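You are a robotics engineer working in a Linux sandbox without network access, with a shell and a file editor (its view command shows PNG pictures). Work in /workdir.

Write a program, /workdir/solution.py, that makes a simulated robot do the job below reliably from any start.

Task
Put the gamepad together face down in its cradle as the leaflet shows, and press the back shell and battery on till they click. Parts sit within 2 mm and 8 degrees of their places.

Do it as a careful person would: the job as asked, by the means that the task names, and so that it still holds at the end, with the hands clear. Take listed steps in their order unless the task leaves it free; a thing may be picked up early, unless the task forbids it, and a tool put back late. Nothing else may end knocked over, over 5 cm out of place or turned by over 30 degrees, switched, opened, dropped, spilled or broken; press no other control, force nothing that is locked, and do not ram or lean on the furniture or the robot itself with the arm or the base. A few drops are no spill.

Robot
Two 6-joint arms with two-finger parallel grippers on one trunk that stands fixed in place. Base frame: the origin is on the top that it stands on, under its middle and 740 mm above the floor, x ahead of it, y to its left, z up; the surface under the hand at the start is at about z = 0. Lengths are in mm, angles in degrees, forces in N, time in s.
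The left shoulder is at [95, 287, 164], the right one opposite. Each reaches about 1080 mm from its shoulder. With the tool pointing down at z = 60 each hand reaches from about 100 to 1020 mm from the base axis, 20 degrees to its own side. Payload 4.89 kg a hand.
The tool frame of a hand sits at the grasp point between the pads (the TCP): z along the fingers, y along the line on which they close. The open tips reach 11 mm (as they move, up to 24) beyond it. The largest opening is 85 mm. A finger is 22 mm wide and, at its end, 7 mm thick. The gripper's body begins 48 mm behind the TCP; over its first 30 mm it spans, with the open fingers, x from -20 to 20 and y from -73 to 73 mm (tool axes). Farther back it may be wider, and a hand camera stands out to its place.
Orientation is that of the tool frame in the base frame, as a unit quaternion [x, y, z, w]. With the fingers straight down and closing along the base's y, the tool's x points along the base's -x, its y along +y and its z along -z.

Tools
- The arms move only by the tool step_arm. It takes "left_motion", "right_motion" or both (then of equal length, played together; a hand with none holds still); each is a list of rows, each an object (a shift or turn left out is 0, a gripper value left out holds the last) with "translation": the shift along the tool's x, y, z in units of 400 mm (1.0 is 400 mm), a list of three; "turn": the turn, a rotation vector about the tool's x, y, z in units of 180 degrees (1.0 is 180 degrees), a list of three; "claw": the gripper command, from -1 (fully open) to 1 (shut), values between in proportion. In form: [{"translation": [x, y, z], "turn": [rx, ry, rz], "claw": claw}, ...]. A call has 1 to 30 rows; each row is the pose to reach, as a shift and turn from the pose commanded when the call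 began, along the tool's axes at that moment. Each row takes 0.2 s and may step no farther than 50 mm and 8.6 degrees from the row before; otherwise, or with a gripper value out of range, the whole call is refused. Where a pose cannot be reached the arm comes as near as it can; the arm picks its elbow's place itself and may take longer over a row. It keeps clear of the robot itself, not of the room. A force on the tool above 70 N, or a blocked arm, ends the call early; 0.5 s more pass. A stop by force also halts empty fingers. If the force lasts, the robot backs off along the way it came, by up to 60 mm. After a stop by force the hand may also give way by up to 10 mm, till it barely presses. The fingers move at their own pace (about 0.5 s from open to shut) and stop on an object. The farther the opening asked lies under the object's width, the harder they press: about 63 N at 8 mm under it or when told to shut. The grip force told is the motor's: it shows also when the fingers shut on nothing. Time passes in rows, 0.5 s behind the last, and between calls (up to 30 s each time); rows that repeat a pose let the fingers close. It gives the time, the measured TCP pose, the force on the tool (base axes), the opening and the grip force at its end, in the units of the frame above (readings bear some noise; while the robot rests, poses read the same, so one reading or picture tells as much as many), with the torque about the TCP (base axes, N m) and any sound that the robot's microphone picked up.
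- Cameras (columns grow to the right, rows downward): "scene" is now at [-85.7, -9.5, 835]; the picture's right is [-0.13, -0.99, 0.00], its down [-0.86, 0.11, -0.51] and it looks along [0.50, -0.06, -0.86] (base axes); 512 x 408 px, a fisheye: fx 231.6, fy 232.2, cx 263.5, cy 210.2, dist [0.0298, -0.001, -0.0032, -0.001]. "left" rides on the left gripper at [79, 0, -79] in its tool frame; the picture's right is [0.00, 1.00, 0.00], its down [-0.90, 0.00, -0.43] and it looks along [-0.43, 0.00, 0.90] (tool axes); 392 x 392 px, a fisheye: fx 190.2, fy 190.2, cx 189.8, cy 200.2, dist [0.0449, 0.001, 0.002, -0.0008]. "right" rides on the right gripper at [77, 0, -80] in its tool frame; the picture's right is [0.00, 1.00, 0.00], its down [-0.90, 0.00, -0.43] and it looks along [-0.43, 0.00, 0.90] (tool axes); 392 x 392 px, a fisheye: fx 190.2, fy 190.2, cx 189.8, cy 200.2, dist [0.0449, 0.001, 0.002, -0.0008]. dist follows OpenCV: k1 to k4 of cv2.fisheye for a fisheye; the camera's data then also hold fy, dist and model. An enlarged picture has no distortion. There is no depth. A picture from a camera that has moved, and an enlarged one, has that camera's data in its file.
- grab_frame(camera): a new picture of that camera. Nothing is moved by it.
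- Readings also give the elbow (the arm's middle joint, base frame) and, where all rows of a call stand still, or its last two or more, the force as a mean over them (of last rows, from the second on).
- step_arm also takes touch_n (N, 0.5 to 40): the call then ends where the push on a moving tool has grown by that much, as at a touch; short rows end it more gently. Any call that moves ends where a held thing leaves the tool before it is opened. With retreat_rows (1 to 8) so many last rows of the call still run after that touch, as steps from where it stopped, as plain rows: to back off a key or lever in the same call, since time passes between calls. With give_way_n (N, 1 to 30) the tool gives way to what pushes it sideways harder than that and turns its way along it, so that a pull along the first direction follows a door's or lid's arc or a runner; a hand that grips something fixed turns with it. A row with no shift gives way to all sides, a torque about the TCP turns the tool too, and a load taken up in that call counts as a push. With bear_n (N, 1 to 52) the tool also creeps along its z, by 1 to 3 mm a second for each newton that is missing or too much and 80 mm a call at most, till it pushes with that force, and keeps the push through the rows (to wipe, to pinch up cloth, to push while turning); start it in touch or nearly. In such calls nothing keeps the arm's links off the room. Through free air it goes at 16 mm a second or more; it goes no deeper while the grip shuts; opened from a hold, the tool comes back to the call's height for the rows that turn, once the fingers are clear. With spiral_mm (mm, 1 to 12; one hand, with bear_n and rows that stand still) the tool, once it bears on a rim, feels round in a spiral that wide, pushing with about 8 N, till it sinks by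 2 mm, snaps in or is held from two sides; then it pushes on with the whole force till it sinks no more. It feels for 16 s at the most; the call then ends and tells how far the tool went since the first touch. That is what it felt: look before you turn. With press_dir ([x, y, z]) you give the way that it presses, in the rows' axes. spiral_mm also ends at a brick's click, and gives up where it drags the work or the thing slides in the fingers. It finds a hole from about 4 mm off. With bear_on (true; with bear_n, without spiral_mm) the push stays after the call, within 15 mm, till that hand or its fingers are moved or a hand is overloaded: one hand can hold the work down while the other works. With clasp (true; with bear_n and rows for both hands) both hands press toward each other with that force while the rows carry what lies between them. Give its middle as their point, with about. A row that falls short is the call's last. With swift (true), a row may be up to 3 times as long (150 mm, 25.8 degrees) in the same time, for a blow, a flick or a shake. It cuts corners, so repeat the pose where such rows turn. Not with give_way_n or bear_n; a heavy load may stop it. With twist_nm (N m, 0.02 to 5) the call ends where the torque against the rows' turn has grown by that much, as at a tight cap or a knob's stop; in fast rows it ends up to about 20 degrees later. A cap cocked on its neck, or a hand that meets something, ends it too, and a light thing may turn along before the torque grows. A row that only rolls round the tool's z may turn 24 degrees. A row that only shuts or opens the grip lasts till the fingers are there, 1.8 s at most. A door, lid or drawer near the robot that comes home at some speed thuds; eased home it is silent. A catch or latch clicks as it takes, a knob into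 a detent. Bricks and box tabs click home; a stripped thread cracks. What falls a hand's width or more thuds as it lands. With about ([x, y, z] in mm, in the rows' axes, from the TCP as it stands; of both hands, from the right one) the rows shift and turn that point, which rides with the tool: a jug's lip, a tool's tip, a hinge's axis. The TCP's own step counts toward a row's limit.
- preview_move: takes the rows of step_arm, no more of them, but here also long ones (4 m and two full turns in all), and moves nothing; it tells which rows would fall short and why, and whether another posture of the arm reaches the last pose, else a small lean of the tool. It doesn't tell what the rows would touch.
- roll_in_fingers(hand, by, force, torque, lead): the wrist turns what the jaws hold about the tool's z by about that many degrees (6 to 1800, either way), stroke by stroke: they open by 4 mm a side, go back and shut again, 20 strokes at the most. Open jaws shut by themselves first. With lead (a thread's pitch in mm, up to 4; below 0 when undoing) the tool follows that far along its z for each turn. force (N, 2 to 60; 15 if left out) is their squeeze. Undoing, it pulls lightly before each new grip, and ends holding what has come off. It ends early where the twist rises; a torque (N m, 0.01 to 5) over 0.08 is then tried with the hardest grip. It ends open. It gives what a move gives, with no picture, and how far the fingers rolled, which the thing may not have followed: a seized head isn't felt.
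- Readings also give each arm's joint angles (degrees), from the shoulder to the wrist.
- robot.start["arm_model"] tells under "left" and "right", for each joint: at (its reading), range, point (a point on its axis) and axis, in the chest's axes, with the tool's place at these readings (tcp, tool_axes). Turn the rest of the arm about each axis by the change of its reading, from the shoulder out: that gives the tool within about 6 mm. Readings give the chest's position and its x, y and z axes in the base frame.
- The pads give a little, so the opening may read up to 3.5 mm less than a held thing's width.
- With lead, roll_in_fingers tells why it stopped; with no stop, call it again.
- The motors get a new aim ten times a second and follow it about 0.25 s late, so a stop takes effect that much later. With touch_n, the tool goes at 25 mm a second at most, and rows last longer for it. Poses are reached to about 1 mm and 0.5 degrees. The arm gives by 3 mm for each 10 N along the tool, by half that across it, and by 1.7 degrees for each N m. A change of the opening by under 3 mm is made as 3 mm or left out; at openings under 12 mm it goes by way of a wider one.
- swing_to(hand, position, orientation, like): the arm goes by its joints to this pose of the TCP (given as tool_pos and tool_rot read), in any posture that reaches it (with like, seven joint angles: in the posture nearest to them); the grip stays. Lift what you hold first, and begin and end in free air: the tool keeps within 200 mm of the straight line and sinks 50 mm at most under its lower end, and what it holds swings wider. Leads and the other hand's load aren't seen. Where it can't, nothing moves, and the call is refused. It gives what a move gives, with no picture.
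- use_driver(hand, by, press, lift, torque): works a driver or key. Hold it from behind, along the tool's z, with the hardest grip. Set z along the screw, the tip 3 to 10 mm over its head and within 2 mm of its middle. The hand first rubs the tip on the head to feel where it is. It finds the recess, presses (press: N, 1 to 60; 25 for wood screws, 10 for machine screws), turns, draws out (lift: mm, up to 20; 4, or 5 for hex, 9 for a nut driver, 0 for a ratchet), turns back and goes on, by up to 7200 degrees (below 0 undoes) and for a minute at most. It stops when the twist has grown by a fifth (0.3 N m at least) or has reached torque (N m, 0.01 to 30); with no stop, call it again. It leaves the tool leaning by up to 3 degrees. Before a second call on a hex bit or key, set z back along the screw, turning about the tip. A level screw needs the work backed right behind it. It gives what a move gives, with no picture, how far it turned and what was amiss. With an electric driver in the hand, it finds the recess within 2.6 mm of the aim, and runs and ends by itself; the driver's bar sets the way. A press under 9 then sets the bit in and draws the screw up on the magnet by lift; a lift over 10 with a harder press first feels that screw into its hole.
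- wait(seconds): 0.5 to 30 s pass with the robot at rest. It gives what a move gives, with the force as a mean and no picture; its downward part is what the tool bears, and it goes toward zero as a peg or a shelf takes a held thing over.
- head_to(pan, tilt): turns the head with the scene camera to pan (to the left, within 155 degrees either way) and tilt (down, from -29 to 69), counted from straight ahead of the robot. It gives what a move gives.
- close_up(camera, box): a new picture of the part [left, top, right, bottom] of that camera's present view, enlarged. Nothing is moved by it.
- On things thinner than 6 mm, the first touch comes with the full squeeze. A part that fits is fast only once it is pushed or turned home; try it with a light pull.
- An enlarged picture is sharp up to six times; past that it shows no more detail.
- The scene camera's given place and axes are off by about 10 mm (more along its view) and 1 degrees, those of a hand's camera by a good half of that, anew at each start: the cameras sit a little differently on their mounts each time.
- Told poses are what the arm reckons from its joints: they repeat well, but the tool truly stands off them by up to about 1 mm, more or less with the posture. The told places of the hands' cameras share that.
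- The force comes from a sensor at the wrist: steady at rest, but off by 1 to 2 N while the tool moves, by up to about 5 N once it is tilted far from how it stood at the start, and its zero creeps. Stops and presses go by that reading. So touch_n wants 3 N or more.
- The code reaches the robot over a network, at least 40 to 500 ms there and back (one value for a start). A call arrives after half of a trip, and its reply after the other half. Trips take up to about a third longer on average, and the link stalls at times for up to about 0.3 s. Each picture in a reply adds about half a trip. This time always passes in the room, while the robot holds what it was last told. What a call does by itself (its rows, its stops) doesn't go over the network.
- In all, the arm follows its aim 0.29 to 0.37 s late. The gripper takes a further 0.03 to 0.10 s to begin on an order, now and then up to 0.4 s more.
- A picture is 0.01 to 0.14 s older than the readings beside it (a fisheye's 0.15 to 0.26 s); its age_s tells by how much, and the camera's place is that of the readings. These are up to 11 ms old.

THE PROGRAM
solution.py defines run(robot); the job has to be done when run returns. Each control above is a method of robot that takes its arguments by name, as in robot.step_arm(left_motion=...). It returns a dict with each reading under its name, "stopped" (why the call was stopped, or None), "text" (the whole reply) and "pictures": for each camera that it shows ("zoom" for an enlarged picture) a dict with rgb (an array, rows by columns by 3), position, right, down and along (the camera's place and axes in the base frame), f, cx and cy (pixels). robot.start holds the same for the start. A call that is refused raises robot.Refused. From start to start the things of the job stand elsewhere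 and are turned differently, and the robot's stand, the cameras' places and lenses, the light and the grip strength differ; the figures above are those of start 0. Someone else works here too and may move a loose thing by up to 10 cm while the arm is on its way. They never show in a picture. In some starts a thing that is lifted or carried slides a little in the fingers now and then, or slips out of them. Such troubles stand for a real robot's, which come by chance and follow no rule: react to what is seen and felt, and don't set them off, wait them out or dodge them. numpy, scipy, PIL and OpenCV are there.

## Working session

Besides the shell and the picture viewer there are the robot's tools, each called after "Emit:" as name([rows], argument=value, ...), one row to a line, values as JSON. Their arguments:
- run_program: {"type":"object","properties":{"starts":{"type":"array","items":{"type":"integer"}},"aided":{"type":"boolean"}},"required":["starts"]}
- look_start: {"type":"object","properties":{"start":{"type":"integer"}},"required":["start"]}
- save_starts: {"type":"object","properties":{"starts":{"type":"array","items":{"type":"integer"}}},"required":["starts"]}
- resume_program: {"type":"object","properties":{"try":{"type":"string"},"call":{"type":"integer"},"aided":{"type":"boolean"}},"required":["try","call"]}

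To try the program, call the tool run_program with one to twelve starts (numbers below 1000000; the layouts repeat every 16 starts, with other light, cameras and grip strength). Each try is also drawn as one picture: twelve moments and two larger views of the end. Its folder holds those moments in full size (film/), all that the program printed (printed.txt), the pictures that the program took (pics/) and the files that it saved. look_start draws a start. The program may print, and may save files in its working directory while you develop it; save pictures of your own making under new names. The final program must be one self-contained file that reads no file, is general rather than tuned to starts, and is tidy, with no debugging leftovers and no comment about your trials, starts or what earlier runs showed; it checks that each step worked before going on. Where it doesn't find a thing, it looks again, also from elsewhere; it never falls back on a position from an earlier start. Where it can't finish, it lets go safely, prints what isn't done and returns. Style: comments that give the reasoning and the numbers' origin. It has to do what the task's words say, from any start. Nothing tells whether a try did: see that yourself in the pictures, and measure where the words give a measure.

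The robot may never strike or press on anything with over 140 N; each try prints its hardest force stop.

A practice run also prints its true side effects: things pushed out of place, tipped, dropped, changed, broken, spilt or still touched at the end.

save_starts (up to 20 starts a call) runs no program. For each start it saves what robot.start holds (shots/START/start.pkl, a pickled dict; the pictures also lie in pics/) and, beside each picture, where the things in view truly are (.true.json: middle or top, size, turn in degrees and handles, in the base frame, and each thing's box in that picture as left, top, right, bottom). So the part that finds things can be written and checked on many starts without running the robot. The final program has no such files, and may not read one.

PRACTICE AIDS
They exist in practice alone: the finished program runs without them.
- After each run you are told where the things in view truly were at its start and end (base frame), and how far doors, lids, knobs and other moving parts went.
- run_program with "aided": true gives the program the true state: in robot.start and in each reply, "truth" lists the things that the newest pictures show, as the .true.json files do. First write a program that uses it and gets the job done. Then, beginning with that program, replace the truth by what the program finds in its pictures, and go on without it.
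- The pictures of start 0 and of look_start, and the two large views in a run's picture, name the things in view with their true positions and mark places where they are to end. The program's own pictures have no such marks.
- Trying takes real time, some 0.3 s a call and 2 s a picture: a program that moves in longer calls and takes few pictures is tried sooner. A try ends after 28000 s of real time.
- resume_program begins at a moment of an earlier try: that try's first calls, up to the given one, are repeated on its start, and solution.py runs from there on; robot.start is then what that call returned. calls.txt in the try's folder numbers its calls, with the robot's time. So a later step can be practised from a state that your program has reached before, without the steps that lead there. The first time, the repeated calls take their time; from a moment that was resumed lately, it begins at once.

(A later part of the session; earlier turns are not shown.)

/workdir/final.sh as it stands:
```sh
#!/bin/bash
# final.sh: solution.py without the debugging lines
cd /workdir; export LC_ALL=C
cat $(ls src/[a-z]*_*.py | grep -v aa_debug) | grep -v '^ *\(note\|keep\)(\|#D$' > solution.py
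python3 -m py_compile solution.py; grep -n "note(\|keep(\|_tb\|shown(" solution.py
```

```bash
cd /workdir; ./final.sh; ls; wc -l src/*.py
```

```text
C6.pkl
C7.pkl
__pycache__
brief.sh
build.sh
cal0.py
cal2.npy
dev.py
e.py
e1.py
e2.py
ed.py
final.sh
final_057.py
from.sh
from2.sh
lastpics.py
lib0.py
log.txt
m1.py
mk.sh
o1.txt
o2.txt
pics
rank.pkl
runs
sheet.py
shots
solution.py
src
src_053
src_pre
start0
stats.py
t1.py
t10.py
t11.py
t12.py
t13.py
t14.py
t15.py
t16.py
t17.py
t18.py
t19.py
t2.py
t20.py
t21.py
t22.py
t23.py
t24.py
t25.py
t3.py
t30.py
t31.py
t32.py
t33.py
t34.py
t35.py
t36.py
t37.py
t38.py
t39.py
t4.py
t40.py
t41.py
t42.py
t43.py
t44.py
t45.py
t46.py
t47.py
t48.py
t49.py
t5.py
t50.py
t51.py
t52.py
t53.py
t54.py
t55.py
t56.py
t57.py
t58.py
t59.py
t6.py
t60.py
t61.py
t62.py
t63.py
t64.py
t7.py
t8.py
t9.py
t_chip.py
t_collect.py
t_flip.py
t_from.py
t_hand.py
t_lib.py
t_look.py
t_pad.py
t_press.py
t_reach.py
t_run.py
t_x.py
unused.py
v
vis0.py
   261 src/a_geometry.py
    27 src/aa_debug.py
   244 src/b_parts.py
   443 src/c_vision.py
   448 src/d_arm.py
   360 src/e_bench.py
   182 src/f_grasp.py
   569 src/g_work.py
    44 src/z_run.py
  2578 total
```

```bash
cd /workdir; cat src/g_work.py
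```

```text
# ---------------------------------------------------------------------------
# Taking parts and putting them in
# ---------------------------------------------------------------------------

CLEAR_Z = 58.0       # 7 mm over the back shell on the gamepad, and over the tub and the pole's foot
CARRY_Z = 100.0      # TCP height at which any held part is above that
LIGHT_N = 4.0        # a push under which a part still slides, a little over what the wrist's sensor can tell
RIM_TILT = 150.0     # degrees times a part's radius: the turn that moves its rim by 2.6 mm
# Shifts and turns at which a part is tried in its hole, with a new look before each round.
# The tightest holes leave 0.3 mm a side, which is 1.5 degrees at the cross key's arms.
SEARCHES = [[(0, 0, 0), (0.6, 0, 0), (-0.6, 0, 0), (0, 0.6, 0), (0, -0.6, 0)],
            [(0, 0, 0), (0, 0, 1.5), (0, 0, -1.5), (0.6, 0.6, 0), (-0.6, -0.6, 0), (-0.6, 0.6, 0), (0.6, -0.6, 0)],
            [(x, y, 0) for x, y in circle(0, 0, 1.3)[::4]]]


class Held:
    """A part between the fingers, with its pose in the tool's frame."""

    def __init__(self, kind, T, width):
        self.kind, self.T, self.width = kind, T, width


class Fitter:
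    """Takes the parts with the right arm and puts them in."""

    def __init__(self, rig):
        self.rig, self.arm = rig, rig.right
        self.bench = Bench(rig)
        self.held = None
        self.start_afresh()

    def start_afresh(self, last_seen=None):
        """Forgets what has been tried on the last part."""
        self.last_seen, self.left_at = last_seen, None    # the part's middle, and its pose when it was let go
        self.shunned = []                                 # the tool's poses in grips that failed
        self.misses, self.drags = 0, 0

    def ground(self, kind, point):
        """What the fingers have to stay above round this point, while they hold a part of this kind."""
        return Terrain(point, self.bench.things()).widened(0, kind.berth)

    # Taking

    def choose(self, kind, sighting, goal, rough=False):
        """The best transfer that the arm can do, the route to its start and the pose at its end; else None."""
        arm, refused = self.arm, []
        terrain = Terrain(sighting.T[:3, 3], self.bench.things())
        keep('choose', self, kind, sighting, goal.poses, arm.pose, arm.joints)
        for transfer in transfers(kind, sighting, terrain, goal, arm.pose, rough):
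            take = transfer.take
            # A grip within one step of the search from one that failed would fail as well.
            if any(turn_between(take, T) < 14 and distance(take, T) < 25 for T in refused + self.shunned):
                continue
            put = next((T for T in transfer.puts[:12] if arm.can_stand(T)), None)
            if put is None:
                continue
            route = arm.can_stand(take) and arm.plan(take @ pose(-STANDOFF * Z), [take, shifted(take, 40 * Z)],
                                                     transfer.grasp.width + PICK_GAPE, HOVER_Z)
            if route:
                note('chose', rough, 'cost %.1f w %d lean %.0f/%.0f yaw %.0f/%.0f refused %d' % (transfer.cost, transfer.grasp.width, leans(take[None])[0], leans(put[None])[0], yaw_of(take), yaw_of(put), len(refused)), apply(inv(take) @ sighting.T, kind.solid.middle).round(1))
                return transfer, route, put
            refused.append(take)
            if len(refused) > 60:
                break
        return None

    def look_again(self, kind, sighting):
        """The part's pose as the hand sees it just before it goes in.

        The arm's own error changes with its posture, and someone may have moved the part meanwhile.
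        """
        T, bench = sighting.T, self.bench
        pictures, others = [self.arm.zoom(apply(T, kind.solid.corners), 10)], bench.kit()
        ways = doubt(1.5, 2.0)
        # One picture does not tell a part's height, but the ground under it does.
        if bench.hovering(kind, T) is not None:
            if tilt_of(T) < 1:
                ways = doubt(3.0, (0, 0, 4.0 * (kind is not CROSS)))
            ways[2] = 0
        rough = search_pose(pictures, kind.solid, [T], grid_of(5, 0.7), 1.0, others, kind.colours)[0]
        fit = max((judged(pictures, kind, refit(pictures, kind.solid, start, ways, others)) for start in (rough.T, T)),
                  key=lambda fit: fit.score)
        note('again', (fit.T[:3, 3] - sighting.T[:3, 3]).round(2), 'turn %.1f tilt %.1f support %.2f share %.2f in %.2f' % (turn_between(fit.T, T), tilt_of(fit.T), fit.support, fit.share, fit.inside))
        keep('again', bench, pictures, kind, sighting.T, fit.T)
        # Glare may wash the colour out of a single picture.
        if fit.share < (0.6 * GOOD_SHARE if fit.inside > 0.25 else GOOD_SHARE):
            raise Failed('the %s is no longer where it was seen' % kind.name)
        return fit.T

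    def take(self, kind, sighting, transfer, route):
        """Goes to the part, looks once more, comes down round it by touch, grips it and lifts it."""
        arm, width = self.arm, transfer.grasp.width
        # A grip that fails is not tried again at this place.
        self.shunned.append(transfer.take)
        self.misses += 1
        arm.go(route, width + PICK_GAPE)
        arm.anchor()
        T = self.look_again(kind, sighting)
        take = T @ inv(sighting.T) @ transfer.take
        above = take @ pose(Z * (apply(inv(take) @ T, kind.solid.corners)[:, 2].min() - tip_depth(width) - 3))
        if kind is PAD and transfer.room < 0.8:
            # A pad that lies flat offers so little that the tips have to graze the ground: each miss takes them deeper.
            take = shifted(take, -Z * 0.5 * min(self.misses - 1, 2))
        rows = straight(arm.aim, above, 4) + straight(above, take, 1.5)
        arm.play(rows + rows[-1:] * 2, touch_n=TOUCH_N + 1)
        # The arm itself may stay a millimetre short.
        off = (inv(take) @ arm.pose)[:3, 3]
        note('down', off.round(2), '%.2f' % turn_between(take, arm.pose), arm.force, self.rig.reading['stopped'])
        if off[2] < -1.2:
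            raise Failed('the fingers met something beside the %s' % kind.name)
        # In a rough grip the part turns narrower as it is squeezed, so the fingers follow it.
        for further in (0, 3, 6, 9) if transfer.grasp.rough else (0,):
            arm.play([arm.aim] * 2, max(width - kind.squeeze - further, 0))
            if arm.read('grip_force') > 8:
                break
        # The fingers bring the part to their middle.
        seen = inv(arm.pose) @ T
        self.held = Held(kind, shifted(seen, Y * (inv(transfer.grasp.T) - seen)[1, 3]), width)
        note('closed', arm.opening, arm.read('grip_force'), arm.force)
        self.check_hold()
        self.shunned.pop()
        self.misses = 0
        clear = shifted(arm.aim, 12 * Z)
        arm.follow(straight(arm.aim, clear, 4) + straight(clear, shifted(clear, 28 * Z), 14))
        self.check_hold()

    def holding(self):
        # Fingers that have reached their opening with nothing between them read next to no force.
        return self.arm.read('grip_force') > 1.2 and 2 < self.arm.opening < self.held.width + 2

    def check_hold(self):
        if not self.holding():
            note('hold', self.arm.opening, self.arm.read('grip_force'))
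            raise Failed('the %s is not held as meant' % self.held.kind.name)

    def carry(self, end):
        """Carries the part low, so that it does not fall far if it slips."""
        held = self.held
        points = np.vstack([apply(held.T, held.kind.solid.corners), hand_skin(held.width, held.width)])
        hanging = max(-(points @ T[2, :3]).min() for T in (self.arm.pose, end))
        self.arm.travel(end, height=min(CLEAR_Z + hanging, CARRY_Z))
        self.check_hold()
        self.arm.anchor()

    # Putting in

    def see_held(self, pictures, height_known=False):
        """Measures how the part sits in the fingers, and gives its pose.

        One camera hardly tells a shift along the fingers from one toward itself, so the first is
        taken to be as at the grip, unless the picture shows that the part has slid.
        """
        held, tool = self.held, self.arm.pose
        expected = tool @ held.T
        fit = refit(pictures, held.kind.solid, expected, doubt((1.0, 0.5, 0.2), (1.0, 2.0, 1.0), tool[:3, :3]))
        middle = held.kind.solid.middle
        astray = fit.support < FAIR_SUPPORT or np.linalg.norm(apply(fit.T, middle) - apply(expected, middle)) > 1.0
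        if astray and not height_known:
            # Between the pads it can only slide along them and turn about their line of closing.
            guesses = [tool @ turned(held.T, apply(held.T, middle), pitch * Y) for pitch in range(-24, 25, 6)]
            slides = np.array([[x, 0, z] for x in (-2, 0, 2) for z in range(-2, 9)]) @ tool[:3, :3].T
            ways = doubt((1.0, 0.5, 3.0), (1.0, 6.0, 1.0), tool[:3, :3])
            found = search_pose(pictures, held.kind.solid, guesses, slides, 1.0)
            starts = [expected] + [rough.T for rough in found[:2]]
            fit = max((refit(pictures, held.kind.solid, T, ways) for T in starts), key=lambda fit: fit.support)
        note('held', (tool[:3, :3].T @ (apply(fit.T, middle) - apply(expected, middle))).round(2), (tool[:3, :3].T @ rotvec(fit.T[:3, :3] @ expected[:3, :3].T)).round(1), 'support %.2f share %.2f' % (fit.support, fit.share))
        if fit.support < CHANCE_SUPPORT:
            raise Failed('the %s does not show between the fingers' % held.kind.name)
        held.T = inv(tool) @ fit.T
        return fit.T

    def see_arms(self):
        """Measures how the held cross key is turned: on the table its arms lay in the shadow of its disc."""
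        arm, solid = self.arm, CROSS.solid
        picture = arm.zoom(apply(arm.pose @ self.held.T, solid.corners), 6)
        keep('arms', self, picture, arm.pose)
        T, turns = self.see_held([picture]), np.arange(-45, 45, 0.5)
        scores = np.zeros(len(turns))
        for k, tried in enumerate(T @ flat(0, 0, 0, turn) for turn in turns):
            edges = Edges(picture, solid, tried, keep=solid.points[:, 2] < 7.5)
            if len(edges) >= 3:
                edges.match(tried, 0.5)
                # Edges that lie beside the arms count against this turn.
                scores[k] = edges.weights @ (np.exp(-(edges.misses(tried) / 0.35) ** 2) - 0.3)
        turn = turns[np.argmax(scores + np.roll(scores, 1) + np.roll(scores, -1))]
        note('arms', turn, [(float(turns[k]), round(float(scores[k]), 1)) for k in np.argsort(-scores)[:8]])
        self.held.T = self.held.T @ flat(0, 0, 0, turn)

    def see_gamepad(self, pictures, hiding=()):
        """Measures where the gamepad is for the arm in its present posture.

        The cradle stands fast and always shows, so it tells the arm's error here. The shell that
        lies on top then only adds its play in the cradle, which is half a millimetre.
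        """
        bench, hiding = self.bench, list(hiding)
        cradle = refit(pictures, CRADLE, bench.cradle, doubt(0.7, 0.25), bench.gamepad() + hiding)
        if cradle.support < CHANCE_SUPPORT:
            raise Failed('the cradle does not show')
        bench.shell = cradle.T @ bench.nest
        fit = cradle  #D
        for solid, T in [(solid, T) for solid, T in bench.gamepad() if solid in (FACE.solid, BACK.solid)][-1:]:
            others = [thing for thing in bench.gamepad() if thing[0] is not solid] + hiding + [(CRADLE, cradle.T)]
            play = doubt((0.4, 0.4, 0.2), (0.05, 0.05, 0.3))
            fit = fit_pose(pictures, solid, T, play, (1.0, 0.7, 0.5, 0.4), others, likely=True)
            if fit.support > 0.3:
                bench.shell = fit.T @ inv(T) @ bench.shell
                nest = inv(cradle.T) @ bench.shell
                bench.nest = flat(*np.clip(nest[:2, 3], -0.8, 0.8), bench.nest[2, 3], heading(nest[:3, 0]))
        note('gamepad', (cradle.T[:3, 3] - bench.cradle[:3, 3]).round(2), (inv(cradle.T) @ bench.shell)[:3, 3].round(2), '%.2f' % heading(bench.nest[:3, 0]), 'support %.2f %.2f' % (cradle.support, fit.support))

    def see_both(self, seat, height_known=False):
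        """Pictures of the held part over its seat; gives the tool's pose that seats it."""
        arm, kind = self.arm, self.held.kind
        corners = np.vstack([apply(T, kind.solid.corners) for T in (arm.pose @ self.held.T, self.bench.shell @ seat)])
        pictures = [arm.zoom(apply(self.bench.shell, FACE.solid.corners), 12), arm.zoom(corners, 8)]
        keep('both', self, pictures, seat, arm.pose)
        part = self.see_held(pictures[1:], height_known)
        self.see_gamepad(pictures, [(kind.solid, part)])
        return kind.nearest(self.bench.shell @ seat, part) @ inv(self.held.T)

    def lower(self, seated, start, end, touch=TOUCH_N):
        """Goes to start (mm over the seat) and feels its way down to end. Gives the height that it reached."""
        arm, solid = self.arm, self.held.kind.solid
        begin, foot = shifted(seated, Z * start), apply(self.held.T, solid.middle * [1, 1, 0])
        if arm.aim[2, 3] > begin[2, 3] + 3:
            arm.play(straight(arm.aim, shifted(begin, Z * (arm.aim[2, 3] - begin[2, 3]))))
        # The lean may lift the part's rim by 0.6 mm.
        arm.poise(begin, foot, min(2.0, 35 / solid.radius))
        note('begin', (apply(arm.pose, foot) - apply(begin, foot)).round(2), rotvec(arm.pose[:3, :3] @ begin[:3, :3].T).round(2), arm.force)
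        rest = arm.force  #D
        finish = shifted(arm.aim, Z * (seated[2, 3] + end - arm.aim[2, 3]))
        arm.play(straight(arm.aim, finish, CREEP_MM) + [finish] * 2, touch_n=touch)
        note('lower to %.1f:' % end, (apply(arm.pose, foot) - apply(seated, foot)).round(2), (arm.force - rest).round(1), (self.rig.reading['stopped'] or 'None')[:60])
        self.check_hold()
        return arm.pose[2, 3] - seated[2, 3]

    def feel_in(self, seated, search):
        """Lowers the part toward its seat; where it meets a rim, it lifts and tries at the next shift and turn.

        Gives how far over its seat the part is when its hole guides it; else None.
        """
        arm, kind = self.arm, self.held.kind
        lift = self.release_height(seated)
        guided = max(lift + 1.0, min(kind.drop, kind.entry - 2))
        start, touch = max(kind.entry, lift) + 2.5, TOUCH_N
        for x, y, turn in search:
            tried = nudged(seated, apply(seated @ self.held.T, kind.solid.middle), np.r_[x, y, 0, 0, 0, turn])
            # Where the fingers have room, the part is put right down on its seat.
            height = self.lower(tried, start, lift if lift > 0.3 else -1.0, touch)
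            if height <= guided:
                return height - lift
            # A little more force lets the slope at a hole's mouth take the part in.
            start, touch = height + 2, TOUCH_N + 2
            arm.move(shifted(arm.aim, 2 * Z))
        return None
< truncated lines 258-310 >
....corners), 12), arm.zoom(corners, 12)]
        keep('seat', self, pictures, kind, seat)
        if kind not in (FACE, BACK):
            self.see_gamepad(pictures, [(solid, bench.shell @ seat)])
        return self.off_seat(pictures[1:], kind, seat)

    def off_seat(self, pictures, kind, seat):
        """The part's pose in its seat's frame, or None if it does not show there."""
        bench, solid = self.bench, kind.solid
        place = bench.shell @ seat
        others = [(other, T) for other, T in bench.gamepad() if other is not solid] + [(CRADLE, bench.cradle)]
        # In its seat a part is held sideways, so what the picture shows as a shift is mostly height.
        ways = doubt((0.3, 0.3, 2.0), 2.0)
        fit = refit(pictures, solid, place, ways, others)
        # One that has stuck on the way stands 2 to 10 mm higher, maybe with one side up.
        tilts = [np.zeros(3)] + [bearing(azimuth, 90) * RIM_TILT / solid.radius for azimuth in range(0, 360, 60)]
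        guesses = [turned(shifted(place, 5 * Z), apply(place, solid.middle), tilt) for tilt in tilts]
        rough = search_pose(pictures, solid, guesses, grid_of(1, 1, range(-3, 6)), 1.0, others)
        raised = max((refit(pictures, solid, guess.T, 2 * ways, others) for guess in rough[:2]),
                     key=lambda fit: fit.support)
        if raised.support > fit.support + 0.05:
            fit = raised
        off = inv(place) @ fit.T
        note('CHECK', kind.name, off[:3, 3].round(2), rotvec(off[:3, :3]).round(1), 'support %.2f share %.2f' % (fit.support, fit.share), 'raised %.2f' % raised.support)
        return off if fit.support > FAIR_SUPPORT else None

    def set_tips_on(self, point, leeway):
        """Touches the point with the shut fingers, turned so that they keep off what stands beside it."""
        present = yaw_of(self.arm.pose)
        terrain = Terrain(point, self.bench.things()).widened(1.0)
        yaws = sorted(range(-180, 180, 15), key=lambda yaw: abs(wrap(yaw - present)) / 100 - min(
            terrain.gaps(pose(point + tip_depth(0) * Z, tool_rotation(yaw))[None], hand_skin(0, 0))[0], 0) * 5)
        self.arm.touch_down(point, yaws, leeway)

    @staticmethod
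    def sits(kind, off):
        """Whether a part that is so far off its seat is in it.

        The job allows 2 mm and 8 degrees, of which some is left for the error of looking.
        A part cannot lie under its seat, so that side only tells a wrong fit.
        """
        shift = apply(off, kind.solid.middle) - kind.solid.middle
        # The cross key's turn does not show, but it only gets down to its seat when turned right.
        turn = tilt_of(off) if kind is CROSS else turn_between(kind.nearest(off, np.eye(4)), np.eye(4))
        return (np.linalg.norm(shift[:2]) < 1.4 and -2.5 < shift[2] < 1.3 + kind.proud
                and turn < min(6.0, RIM_TILT / kind.solid.radius))

    def settle(self, kind, seat):
        """Tells whether the part just let go sits in its seat, after up to two light pushes where it has stuck."""
        for attempt in range(3):
            off = self.see_in_seat(kind, seat)
            if off is None:
                return False
            if self.sits(kind, off):
                return True
            if attempt < 2:
                rise = max(apply(off, kind.top)[2] - kind.top[2], 0)
                self.set_tips_on(apply(self.bench.shell @ seat, kind.top) + Z * rise / 2, rise / 2 + 3)
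                self.arm.play([self.arm.aim] * 4, bear_n=LIGHT_N + 2)
                note('nudge', self.arm.force)
                self.arm.lift_off()
        return False

    def strays(self, steps):
        """Those of these parts that lie open to view, and from neither of two sides are seen in their seats."""
        arm, bench = self.arm, self.bench
        terrain = Terrain(bench.shell[:3, 3], bench.gamepad())
        tops = [apply(bench.shell @ seat, kind.top) for kind, seat in steps]
        doubted = [step for step, top in zip(steps, tops) if step[0] is not FACE and terrain.at(top) < top[2] + 1]
        middle, corners, looks = apply(bench.shell, FACE.solid.middle), FACE.solid.corners, 0
        for side in (180, 0, 270, 90):
            if doubted and looks < 2 and arm.look_from(middle, middle + 215 * bearing(side, 22)):
                halves = [arm.zoom(apply(bench.shell, corners[corners[:, 1] * sign > -20]), 5) for sign in (1, -1)]
                keep('strays', self, halves, doubted)
                self.see_gamepad(halves)
                offs = [self.off_seat([halves[int(seat[1, 3] < 0)]], kind, seat) for kind, seat in doubted]
                doubted = [step for step, off in zip(doubted, offs) if off is None or not self.sits(step[0], off)]
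                looks += 1
                note('STRAYS', [kind.name for kind, _ in doubted])
        return doubted if looks else []

    def click_home(self, kind, seat):
        """Presses the part on with the shut finger tips, harder and harder till it is heard to snap in."""
        arm, snaps = self.arm, self.rig.snaps
        self.set_tips_on(apply(self.bench.shell @ seat, kind.top) + Z * kind.proud / 2, kind.proud / 2 + 3)
        # Stirred within its play under a light push, it slips off any edge on which it would jam.
        stir = [shifted(arm.aim, 1.5 * bearing(azimuth, 90)) for azimuth in range(0, 361, 30)]
        arm.play([arm.aim] * 2 + stir + [arm.aim] * 4, bear_n=LIGHT_N)
        # Push fits take with up to 45 N, and 52 N is the most that the arm can bear on with.
        for push in (13, 26, 39, 52):
            if self.rig.snaps == snaps:
                arm.play([arm.aim] * 4, bear_n=push)
                note('press', float(push), arm.pose[:3, 3] - apply(self.bench.shell @ seat, kind.top) - tip_depth(0) * Z, arm.force)
        arm.lift_off()

    # Parts that lie on their side, and mishaps

    def open_ground(self, kind, attitudes):
        """Goals on free places of the kit board, for the part in one of these attitudes, at best the first."""
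        bench = self.bench
        # A pad that is to topple may fall a little farther, which lets the hand lean more.
        drop = 11.0 if kind is PAD and 30 < tilt_of(attitudes[0]) < 90 else 3.5 + kind.berth
        for spot in bench.free_spots(kind):
            poses, costs = [], []
            for R, yaw in itertools.product(attitudes, range(0, 360, 30)):
                poses.append(lying_at(kind.solid, rot(Z, yaw) @ R, spot, spot[2]))
                # A part on its side is next taken from where its top points, so that had best be toward the arm.
                away = (rot(Z, yaw) @ R @ Z) @ unit((spot - self.arm.chain.base) * [1, 1, 0])
                costs.append(0.15 * abs(tilt_of(R) - tilt_of(attitudes[0])) + 2 * away * (tilt_of(R) > 30))
            terrain = self.ground(kind, spot).raised(bench.loose_things())
            on_something = terrain.widened(3.0).gaps(np.array(poses), kind.solid.points) < -4
            yield Goal(poses, terrain, drop, costs + 20 * on_something)

    def rearrange(self, kind, sighting):
        """Brings a part that cannot go straight in one step nearer to that.

        It is set down in the open: upright if one grip allows it, else on its side, else as it lies.
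        Where its proper faces are out of reach, any grip has to do; where there is none, it is dragged out.
        """
        stages = [(rolled(0, 10), False), ([sighting.T[:3, :3]], False)]
        if kind.small and kind is not PAD:
            stages.append(([sighting.T[:3, :3]], True))
        if tilt_of(sighting.T) > 105:
            # A pad cannot rest on its side: turned past upright, it topples onto its back.
            stages.insert(1, (rolled(60, 65, 70, 75, 80) if kind is PAD else rolled(80, 90, 70, 100, 110), False))
        for attitudes, rough in stages:
            for goal in self.open_ground(kind, attitudes):
                choice = self.choose(kind, sighting, goal, rough)
                if choice:
                    transfer, route, put = choice
                    self.take(kind, sighting, transfer, route)
                    self.set_down(put)
                    return
        self.drag(kind, sighting)

    def drag(self, kind, sighting):
        """Moves the part under the shut finger tips, whose rubber holds it better than the table does."""
        arm, middle = self.arm, apply(sighting.T, kind.solid.middle)
        move = roomier(kind, sighting, Terrain(middle, self.bench.things()))
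        self.drags += 1
        if move is None or self.drags > 2:
            # Any stir may leave it lying better; steps of the golden angle never go the same way twice.
            move = np.r_[10 * bearing(heading(OPEN_PLACE - middle) + 137 * (self.drags - 1), 90), 0, 0, 0]
        heights = apply(sighting.T, kind.solid.corners)[:, 2]
        # A part that is no higher than the board is touched on its outer side.
        aside = unit(move[:3]) * 4 * (heights.max() < self.bench.cradle[2, 3] + 1.5)
        self.set_tips_on(np.r_[middle[:2], heights.max()] + aside, 4 + np.ptp(heights) / 2)
        note('drag', move)
        arm.play([arm.aim] * 2 + dragged(arm.aim, middle, move), bear_n=LIGHT_N, touch_n=3 * LIGHT_N)
        arm.lift_off()
        self.last_seen = middle + move[:3]

    def set_down(self, put):
        """Lowers the held part onto the kit board, till it touches or the hand nearly does, and lets go."""
        arm, kind = self.arm, self.held.kind
        self.carry(shifted(put, 25 * Z))
        # The part is sought to 3 mm under where it should touch, except a pad, which has to touch nothing.
        lowest = min(apply(arm.aim @ self.held.T, kind.solid.corners)[:, 2].min() + 3 - 3 * kind.berth,
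                     apply(arm.aim, hand_skin(self.held.width, self.held.width))[:, 2].min() - 0.5 - kind.berth)
        self.lower(shifted(arm.aim, Z * (self.bench.cradle[2, 3] - lowest)), 9.0, 0.0)
        arm.move(shifted(arm.aim, 0.7 * Z))
        self.let_go(PICK_GAPE, -25 * arm.pose[:3, 2] + 15 * Z)

    def free_hand(self):
        """After a mishap: lifts the hand clear, and sets down whatever it still holds."""
        arm, held = self.arm, self.held
        if held:
            self.last_seen = apply(arm.pose @ held.T, held.kind.solid.middle)
            if not self.holding():
                arm.play([arm.aim] * 2, max(held.width, arm.opening) + RELEASE_GAPE)
                self.held = None
                ground = Terrain(self.last_seen, self.bench.things()).at(self.last_seen)
                self.last_seen[2] = ground + held.kind.solid.middle[2]
        arm.play(straight(arm.aim, lifted(arm.aim, CARRY_Z), 10))
        if self.held:
            for goal in self.open_ground(held.kind, rolled(0)):
                for _, put in goal.options(Grasp(inv(held.T), held.width)):
                    if arm.can_stand(put) and arm.plan(shifted(put, 25 * Z), [put], height=CARRY_Z):
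                        return self.set_down(put)
            raise Failed('there is no place to set the %s down' % held.kind.name)

    def completed(self, kind, T):
        """A lying part's pose, with what the pictures do not show of it."""
        left_at = self.left_at
        if kind is KEY:
            # It looks the same upside down. On its side, its top points as it was let go,
            # or else away from the kit board, off which it has toppled.
            top = self.bench.outward(apply(T, kind.solid.middle)) if left_at is None else left_at[:3, 2]
            return max((T, overturned(T, kind.solid.high[2])), key=lambda U: U[:3, 2] @ (Z + top))
        if kind is CROSS and left_at is not None and distance(left_at, T) < 4 and tilt_of(T) < 10:
            # Its arms are hidden under its disc, but they were seen while it was held.
            return pose(T[:3, 3], levelled(left_at)[:3, :3])
        return T

    def bring(self, kind, seat):
        """Finds a part of this kind and does what it needs next.

        Tells whether it is then seen to be in. For a part that clips on, only its snap tells that.
        """
        bench = self.bench
        if self.misses == 3:
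            # What three grips in a row have missed may only look like the part, so other spots come first.
            bench.passed_over.setdefault(kind, []).append(self.last_seen)
            self.last_seen, self.misses = None, 0
        sighting = bench.find(kind, self.last_seen)
        sighting.T = self.completed(kind, sighting.T)
        self.last_seen = apply(sighting.T, kind.solid.middle)
        place = bench.shell @ seat
        if not self.sits(kind, inv(place) @ sighting.T):
            goal = Goal([place @ S for S in kind.symmetries], self.ground(kind, place[:3, 3]), kind.drop)
            choice = tilt_of(sighting.T) < 40 and self.choose(kind, sighting, goal)
            if not choice:
                self.rearrange(kind, sighting)
                return False
            transfer, route, put = choice
            self.take(kind, sighting, transfer, route)
            self.put_in(seat, put)
            if not self.settle(kind, seat):
                return False
        if kind.proud:
            self.click_home(kind, seat)
        return not kind.proud

    def fit(self, kind, seat, last_seen=None):
        """Brings a part of this kind into its seat (in the face shell's frame), trying again after mishaps."""
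        self.start_afresh(last_seen)
        note('=====', kind.name, 't', self.rig.reading['t'])
        snaps, done = self.rig.snaps, False
        # A part that lies badly takes up to five rounds; the others are for mishaps.
        for _ in range(20):
            try:
                done = self.bring(kind, seat)
            except Lost:
                raise
            except MISHAPS as trouble:
                print('%s: %s' % (kind.name, trouble))
                note('TROUBLE', trouble if isinstance(trouble, Failed) else _tb.format_exc())
                self.free_hand()
            if done or kind.proud and self.rig.snaps > snaps:
                self.bench.fitted.append((kind.solid, seat))
                return
        raise Failed('the %s could not be put in' % kind.name)

    def refit_strays(self, steps):
        """Before these parts are covered, sees to it that none has been knocked out of its seat."""
        bench = self.bench
        for kind, seat in self.strays(steps):
            print('%s: it is no longer seen in its seat' % kind.name)
            bench.fitted = [(solid, T) for solid, T in bench.fitted if T is not seat]
            self.fit(kind, seat, apply(bench.shell @ seat, kind.solid.middle))

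    def let_go_safely(self):
        """Sets down what the hand holds: on a free place, else right where it is."""
        try:
            self.free_hand()
        except Failed:
            if self.held:
                arm = self.arm
                arm.play(straight(arm.aim, shifted(arm.aim, -Z * (arm.aim[2, 3] - 15)), 4), touch_n=TOUCH_N)
                self.let_go(PICK_GAPE, 50 * Z)
```

```bash
cd /workdir; sed -n 255,312p src/g_work.py; cat src/z_run.py
```

```text
            start, touch = height + 2, TOUCH_N + 2
            arm.move(shifted(arm.aim, 2 * Z))
        return None

    def release_height(self, seated):
        """How far over its seat the part has to be let go for the fingers to have room."""
        terrain = self.ground(self.held.kind, seated[:3, 3])
        for margin in (0.5, 0.0):
            lift = lifts(terrain.widened(margin), seated[None], self.held.width)[0]
            if lift < self.held.kind.drop + 1 - 2 * margin:
                return lift
        raise Failed('as the %s sits in the fingers, they have no room at its seat' % self.held.kind.name)

    def put_in(self, seat, put):
        """Carries the held part over its seat, feels it in and lets go."""
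        arm, kind = self.arm, self.held.kind
        # From this height the camera sees the seat under the part.
        hover = max(24.0, kind.entry + 20) + (0 if kind.small else 10)
        if kind is CROSS:
            self.see_arms()
        seated = kind.nearest(self.bench.shell @ seat, put @ self.held.T) @ inv(self.held.T)
        self.carry(shifted(seated, max(hover, self.release_height(seated)) * Z))
        taken = self.held.T
        seated = self.see_both(seat)
        # Making up for more would lean the hand into the room that the grip was chosen for.
        if turn_between(taken, self.held.T) > 14:
            raise Failed('the %s has slid too far in the fingers' % kind.name)
        for search in SEARCHES:
            spare = self.feel_in(seated, search)
            if spare is not None:
                if spare < -0.6:
                    arm.move(shifted(arm.aim, -spare * Z))
                self.let_go(RELEASE_GAPE, 30 * Z)
                return
            arm.move(shifted(seated, hover * Z), step=8)
            arm.anchor()
            seated = self.see_both(seat, True)
        raise Failed('the %s does not go in' % kind.name)

    def let_go(self, gape, away):
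        """Opens the fingers so much wider than the part and draws them off, slowly at first."""
        arm = self.arm
        arm.play([arm.aim] * 2, self.held.width + gape)
        self.left_at = arm.pose @ self.held.T
        self.last_seen = apply(self.left_at, self.held.kind.solid.middle)
        self.held = None
        clear = shifted(arm.aim, away * 0.4)
        arm.follow(straight(arm.aim, clear, 4) + straight(clear, shifted(arm.aim, away), 10))

    # Checking and pressing home

    def see_in_seat(self, kind, seat):
        """Looks at the part that was just put in, and tells how it is off its seat."""
        arm, bench, solid = self.arm, self.bench, kind.solid
        corners = apply(bench.shell @ seat, solid.corners)
        pictures = [arm.zoom(apply(bench.shell, FACE.solid.corners), 12), arm.zoom(corners, 12)]
        keep('seat', self, pictures, kind, seat)
        if kind not in (FACE, BACK):


# ---------------------------------------------------------------------------
# The job
# ---------------------------------------------------------------------------

# The leaflet's steps in their order, each part with its seat in the face shell's frame: the seats are
# the shell's holes, rings, slots and pins. The outer button goes first, as it has the least room.
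STEPS = [(FACE, flat(0, 0, 0)),
         (BUTTONS['green'], flat(6, 60.5, -2.6)), (BUTTONS['white'], flat(18, 0, -2.6)),
         (BUTTONS['orange'], flat(18.5, 48, -2.6)), (BUTTONS['blue'], flat(6, 35.5, -2.6)),
         (BUTTONS['pink'], flat(-6.5, 48, -2.6)),
         (STRIP, flat(-3, 0, -2.5)), (CROSS, flat(6, -48, -2.6)),
         (MOTOR, flat(-26.3, 52.8, 2.5)), (MOTOR, flat(-26.3, -52.8, 2.5)),
         (KEY, flat(37, 39.75, 2.5)), (KEY, flat(37, -39.75, 2.5)),
         (PAD, flat(6, 48, 10.4)), (PAD, flat(6, -48, 10.4)),
         (CIRCUIT, flat(8, 0, 15)), (BACK, flat(0, 0, 10.2)), (BATTERY, flat(12, 0, 24.4))]


def run(robot):
    """Does the job; where it cannot, it lets go safely and tells what is left."""
    np.set_printoptions(suppress=True, precision=2); note('start')  #D
    rig, fitter, done = Rig(robot), None, 0
    try:
        # The right arm does all the work, so the left one goes out of its way.
        rig.left.park()
        fitter = Fitter(rig)
        for kind, seat in STEPS:
            # Each of these covers parts that are in, and so is the last chance to put them right.
            if kind in (PAD, CIRCUIT, BACK) and kind is not STEPS[done - 1][0]:
                fitter.refit_strays(STEPS[:done])
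            fitter.fit(kind, seat)
            done += 1
        print('The gamepad is put together; the back shell and the battery have clicked.')
    except MISHAPS as trouble:
        note('FAILED', _tb.format_exc())
        print('Stopped: %s. Not done: %s.' % (trouble, ', '.join(kind.name for kind, _ in STEPS[done:])))
    try:
        if fitter:
            fitter.let_go_safely()
        rig.right.withdraw()
    except MISHAPS as trouble:
        print('The hand could not withdraw: %s.' % trouble)
    note('END', rig.reading['t'])
```

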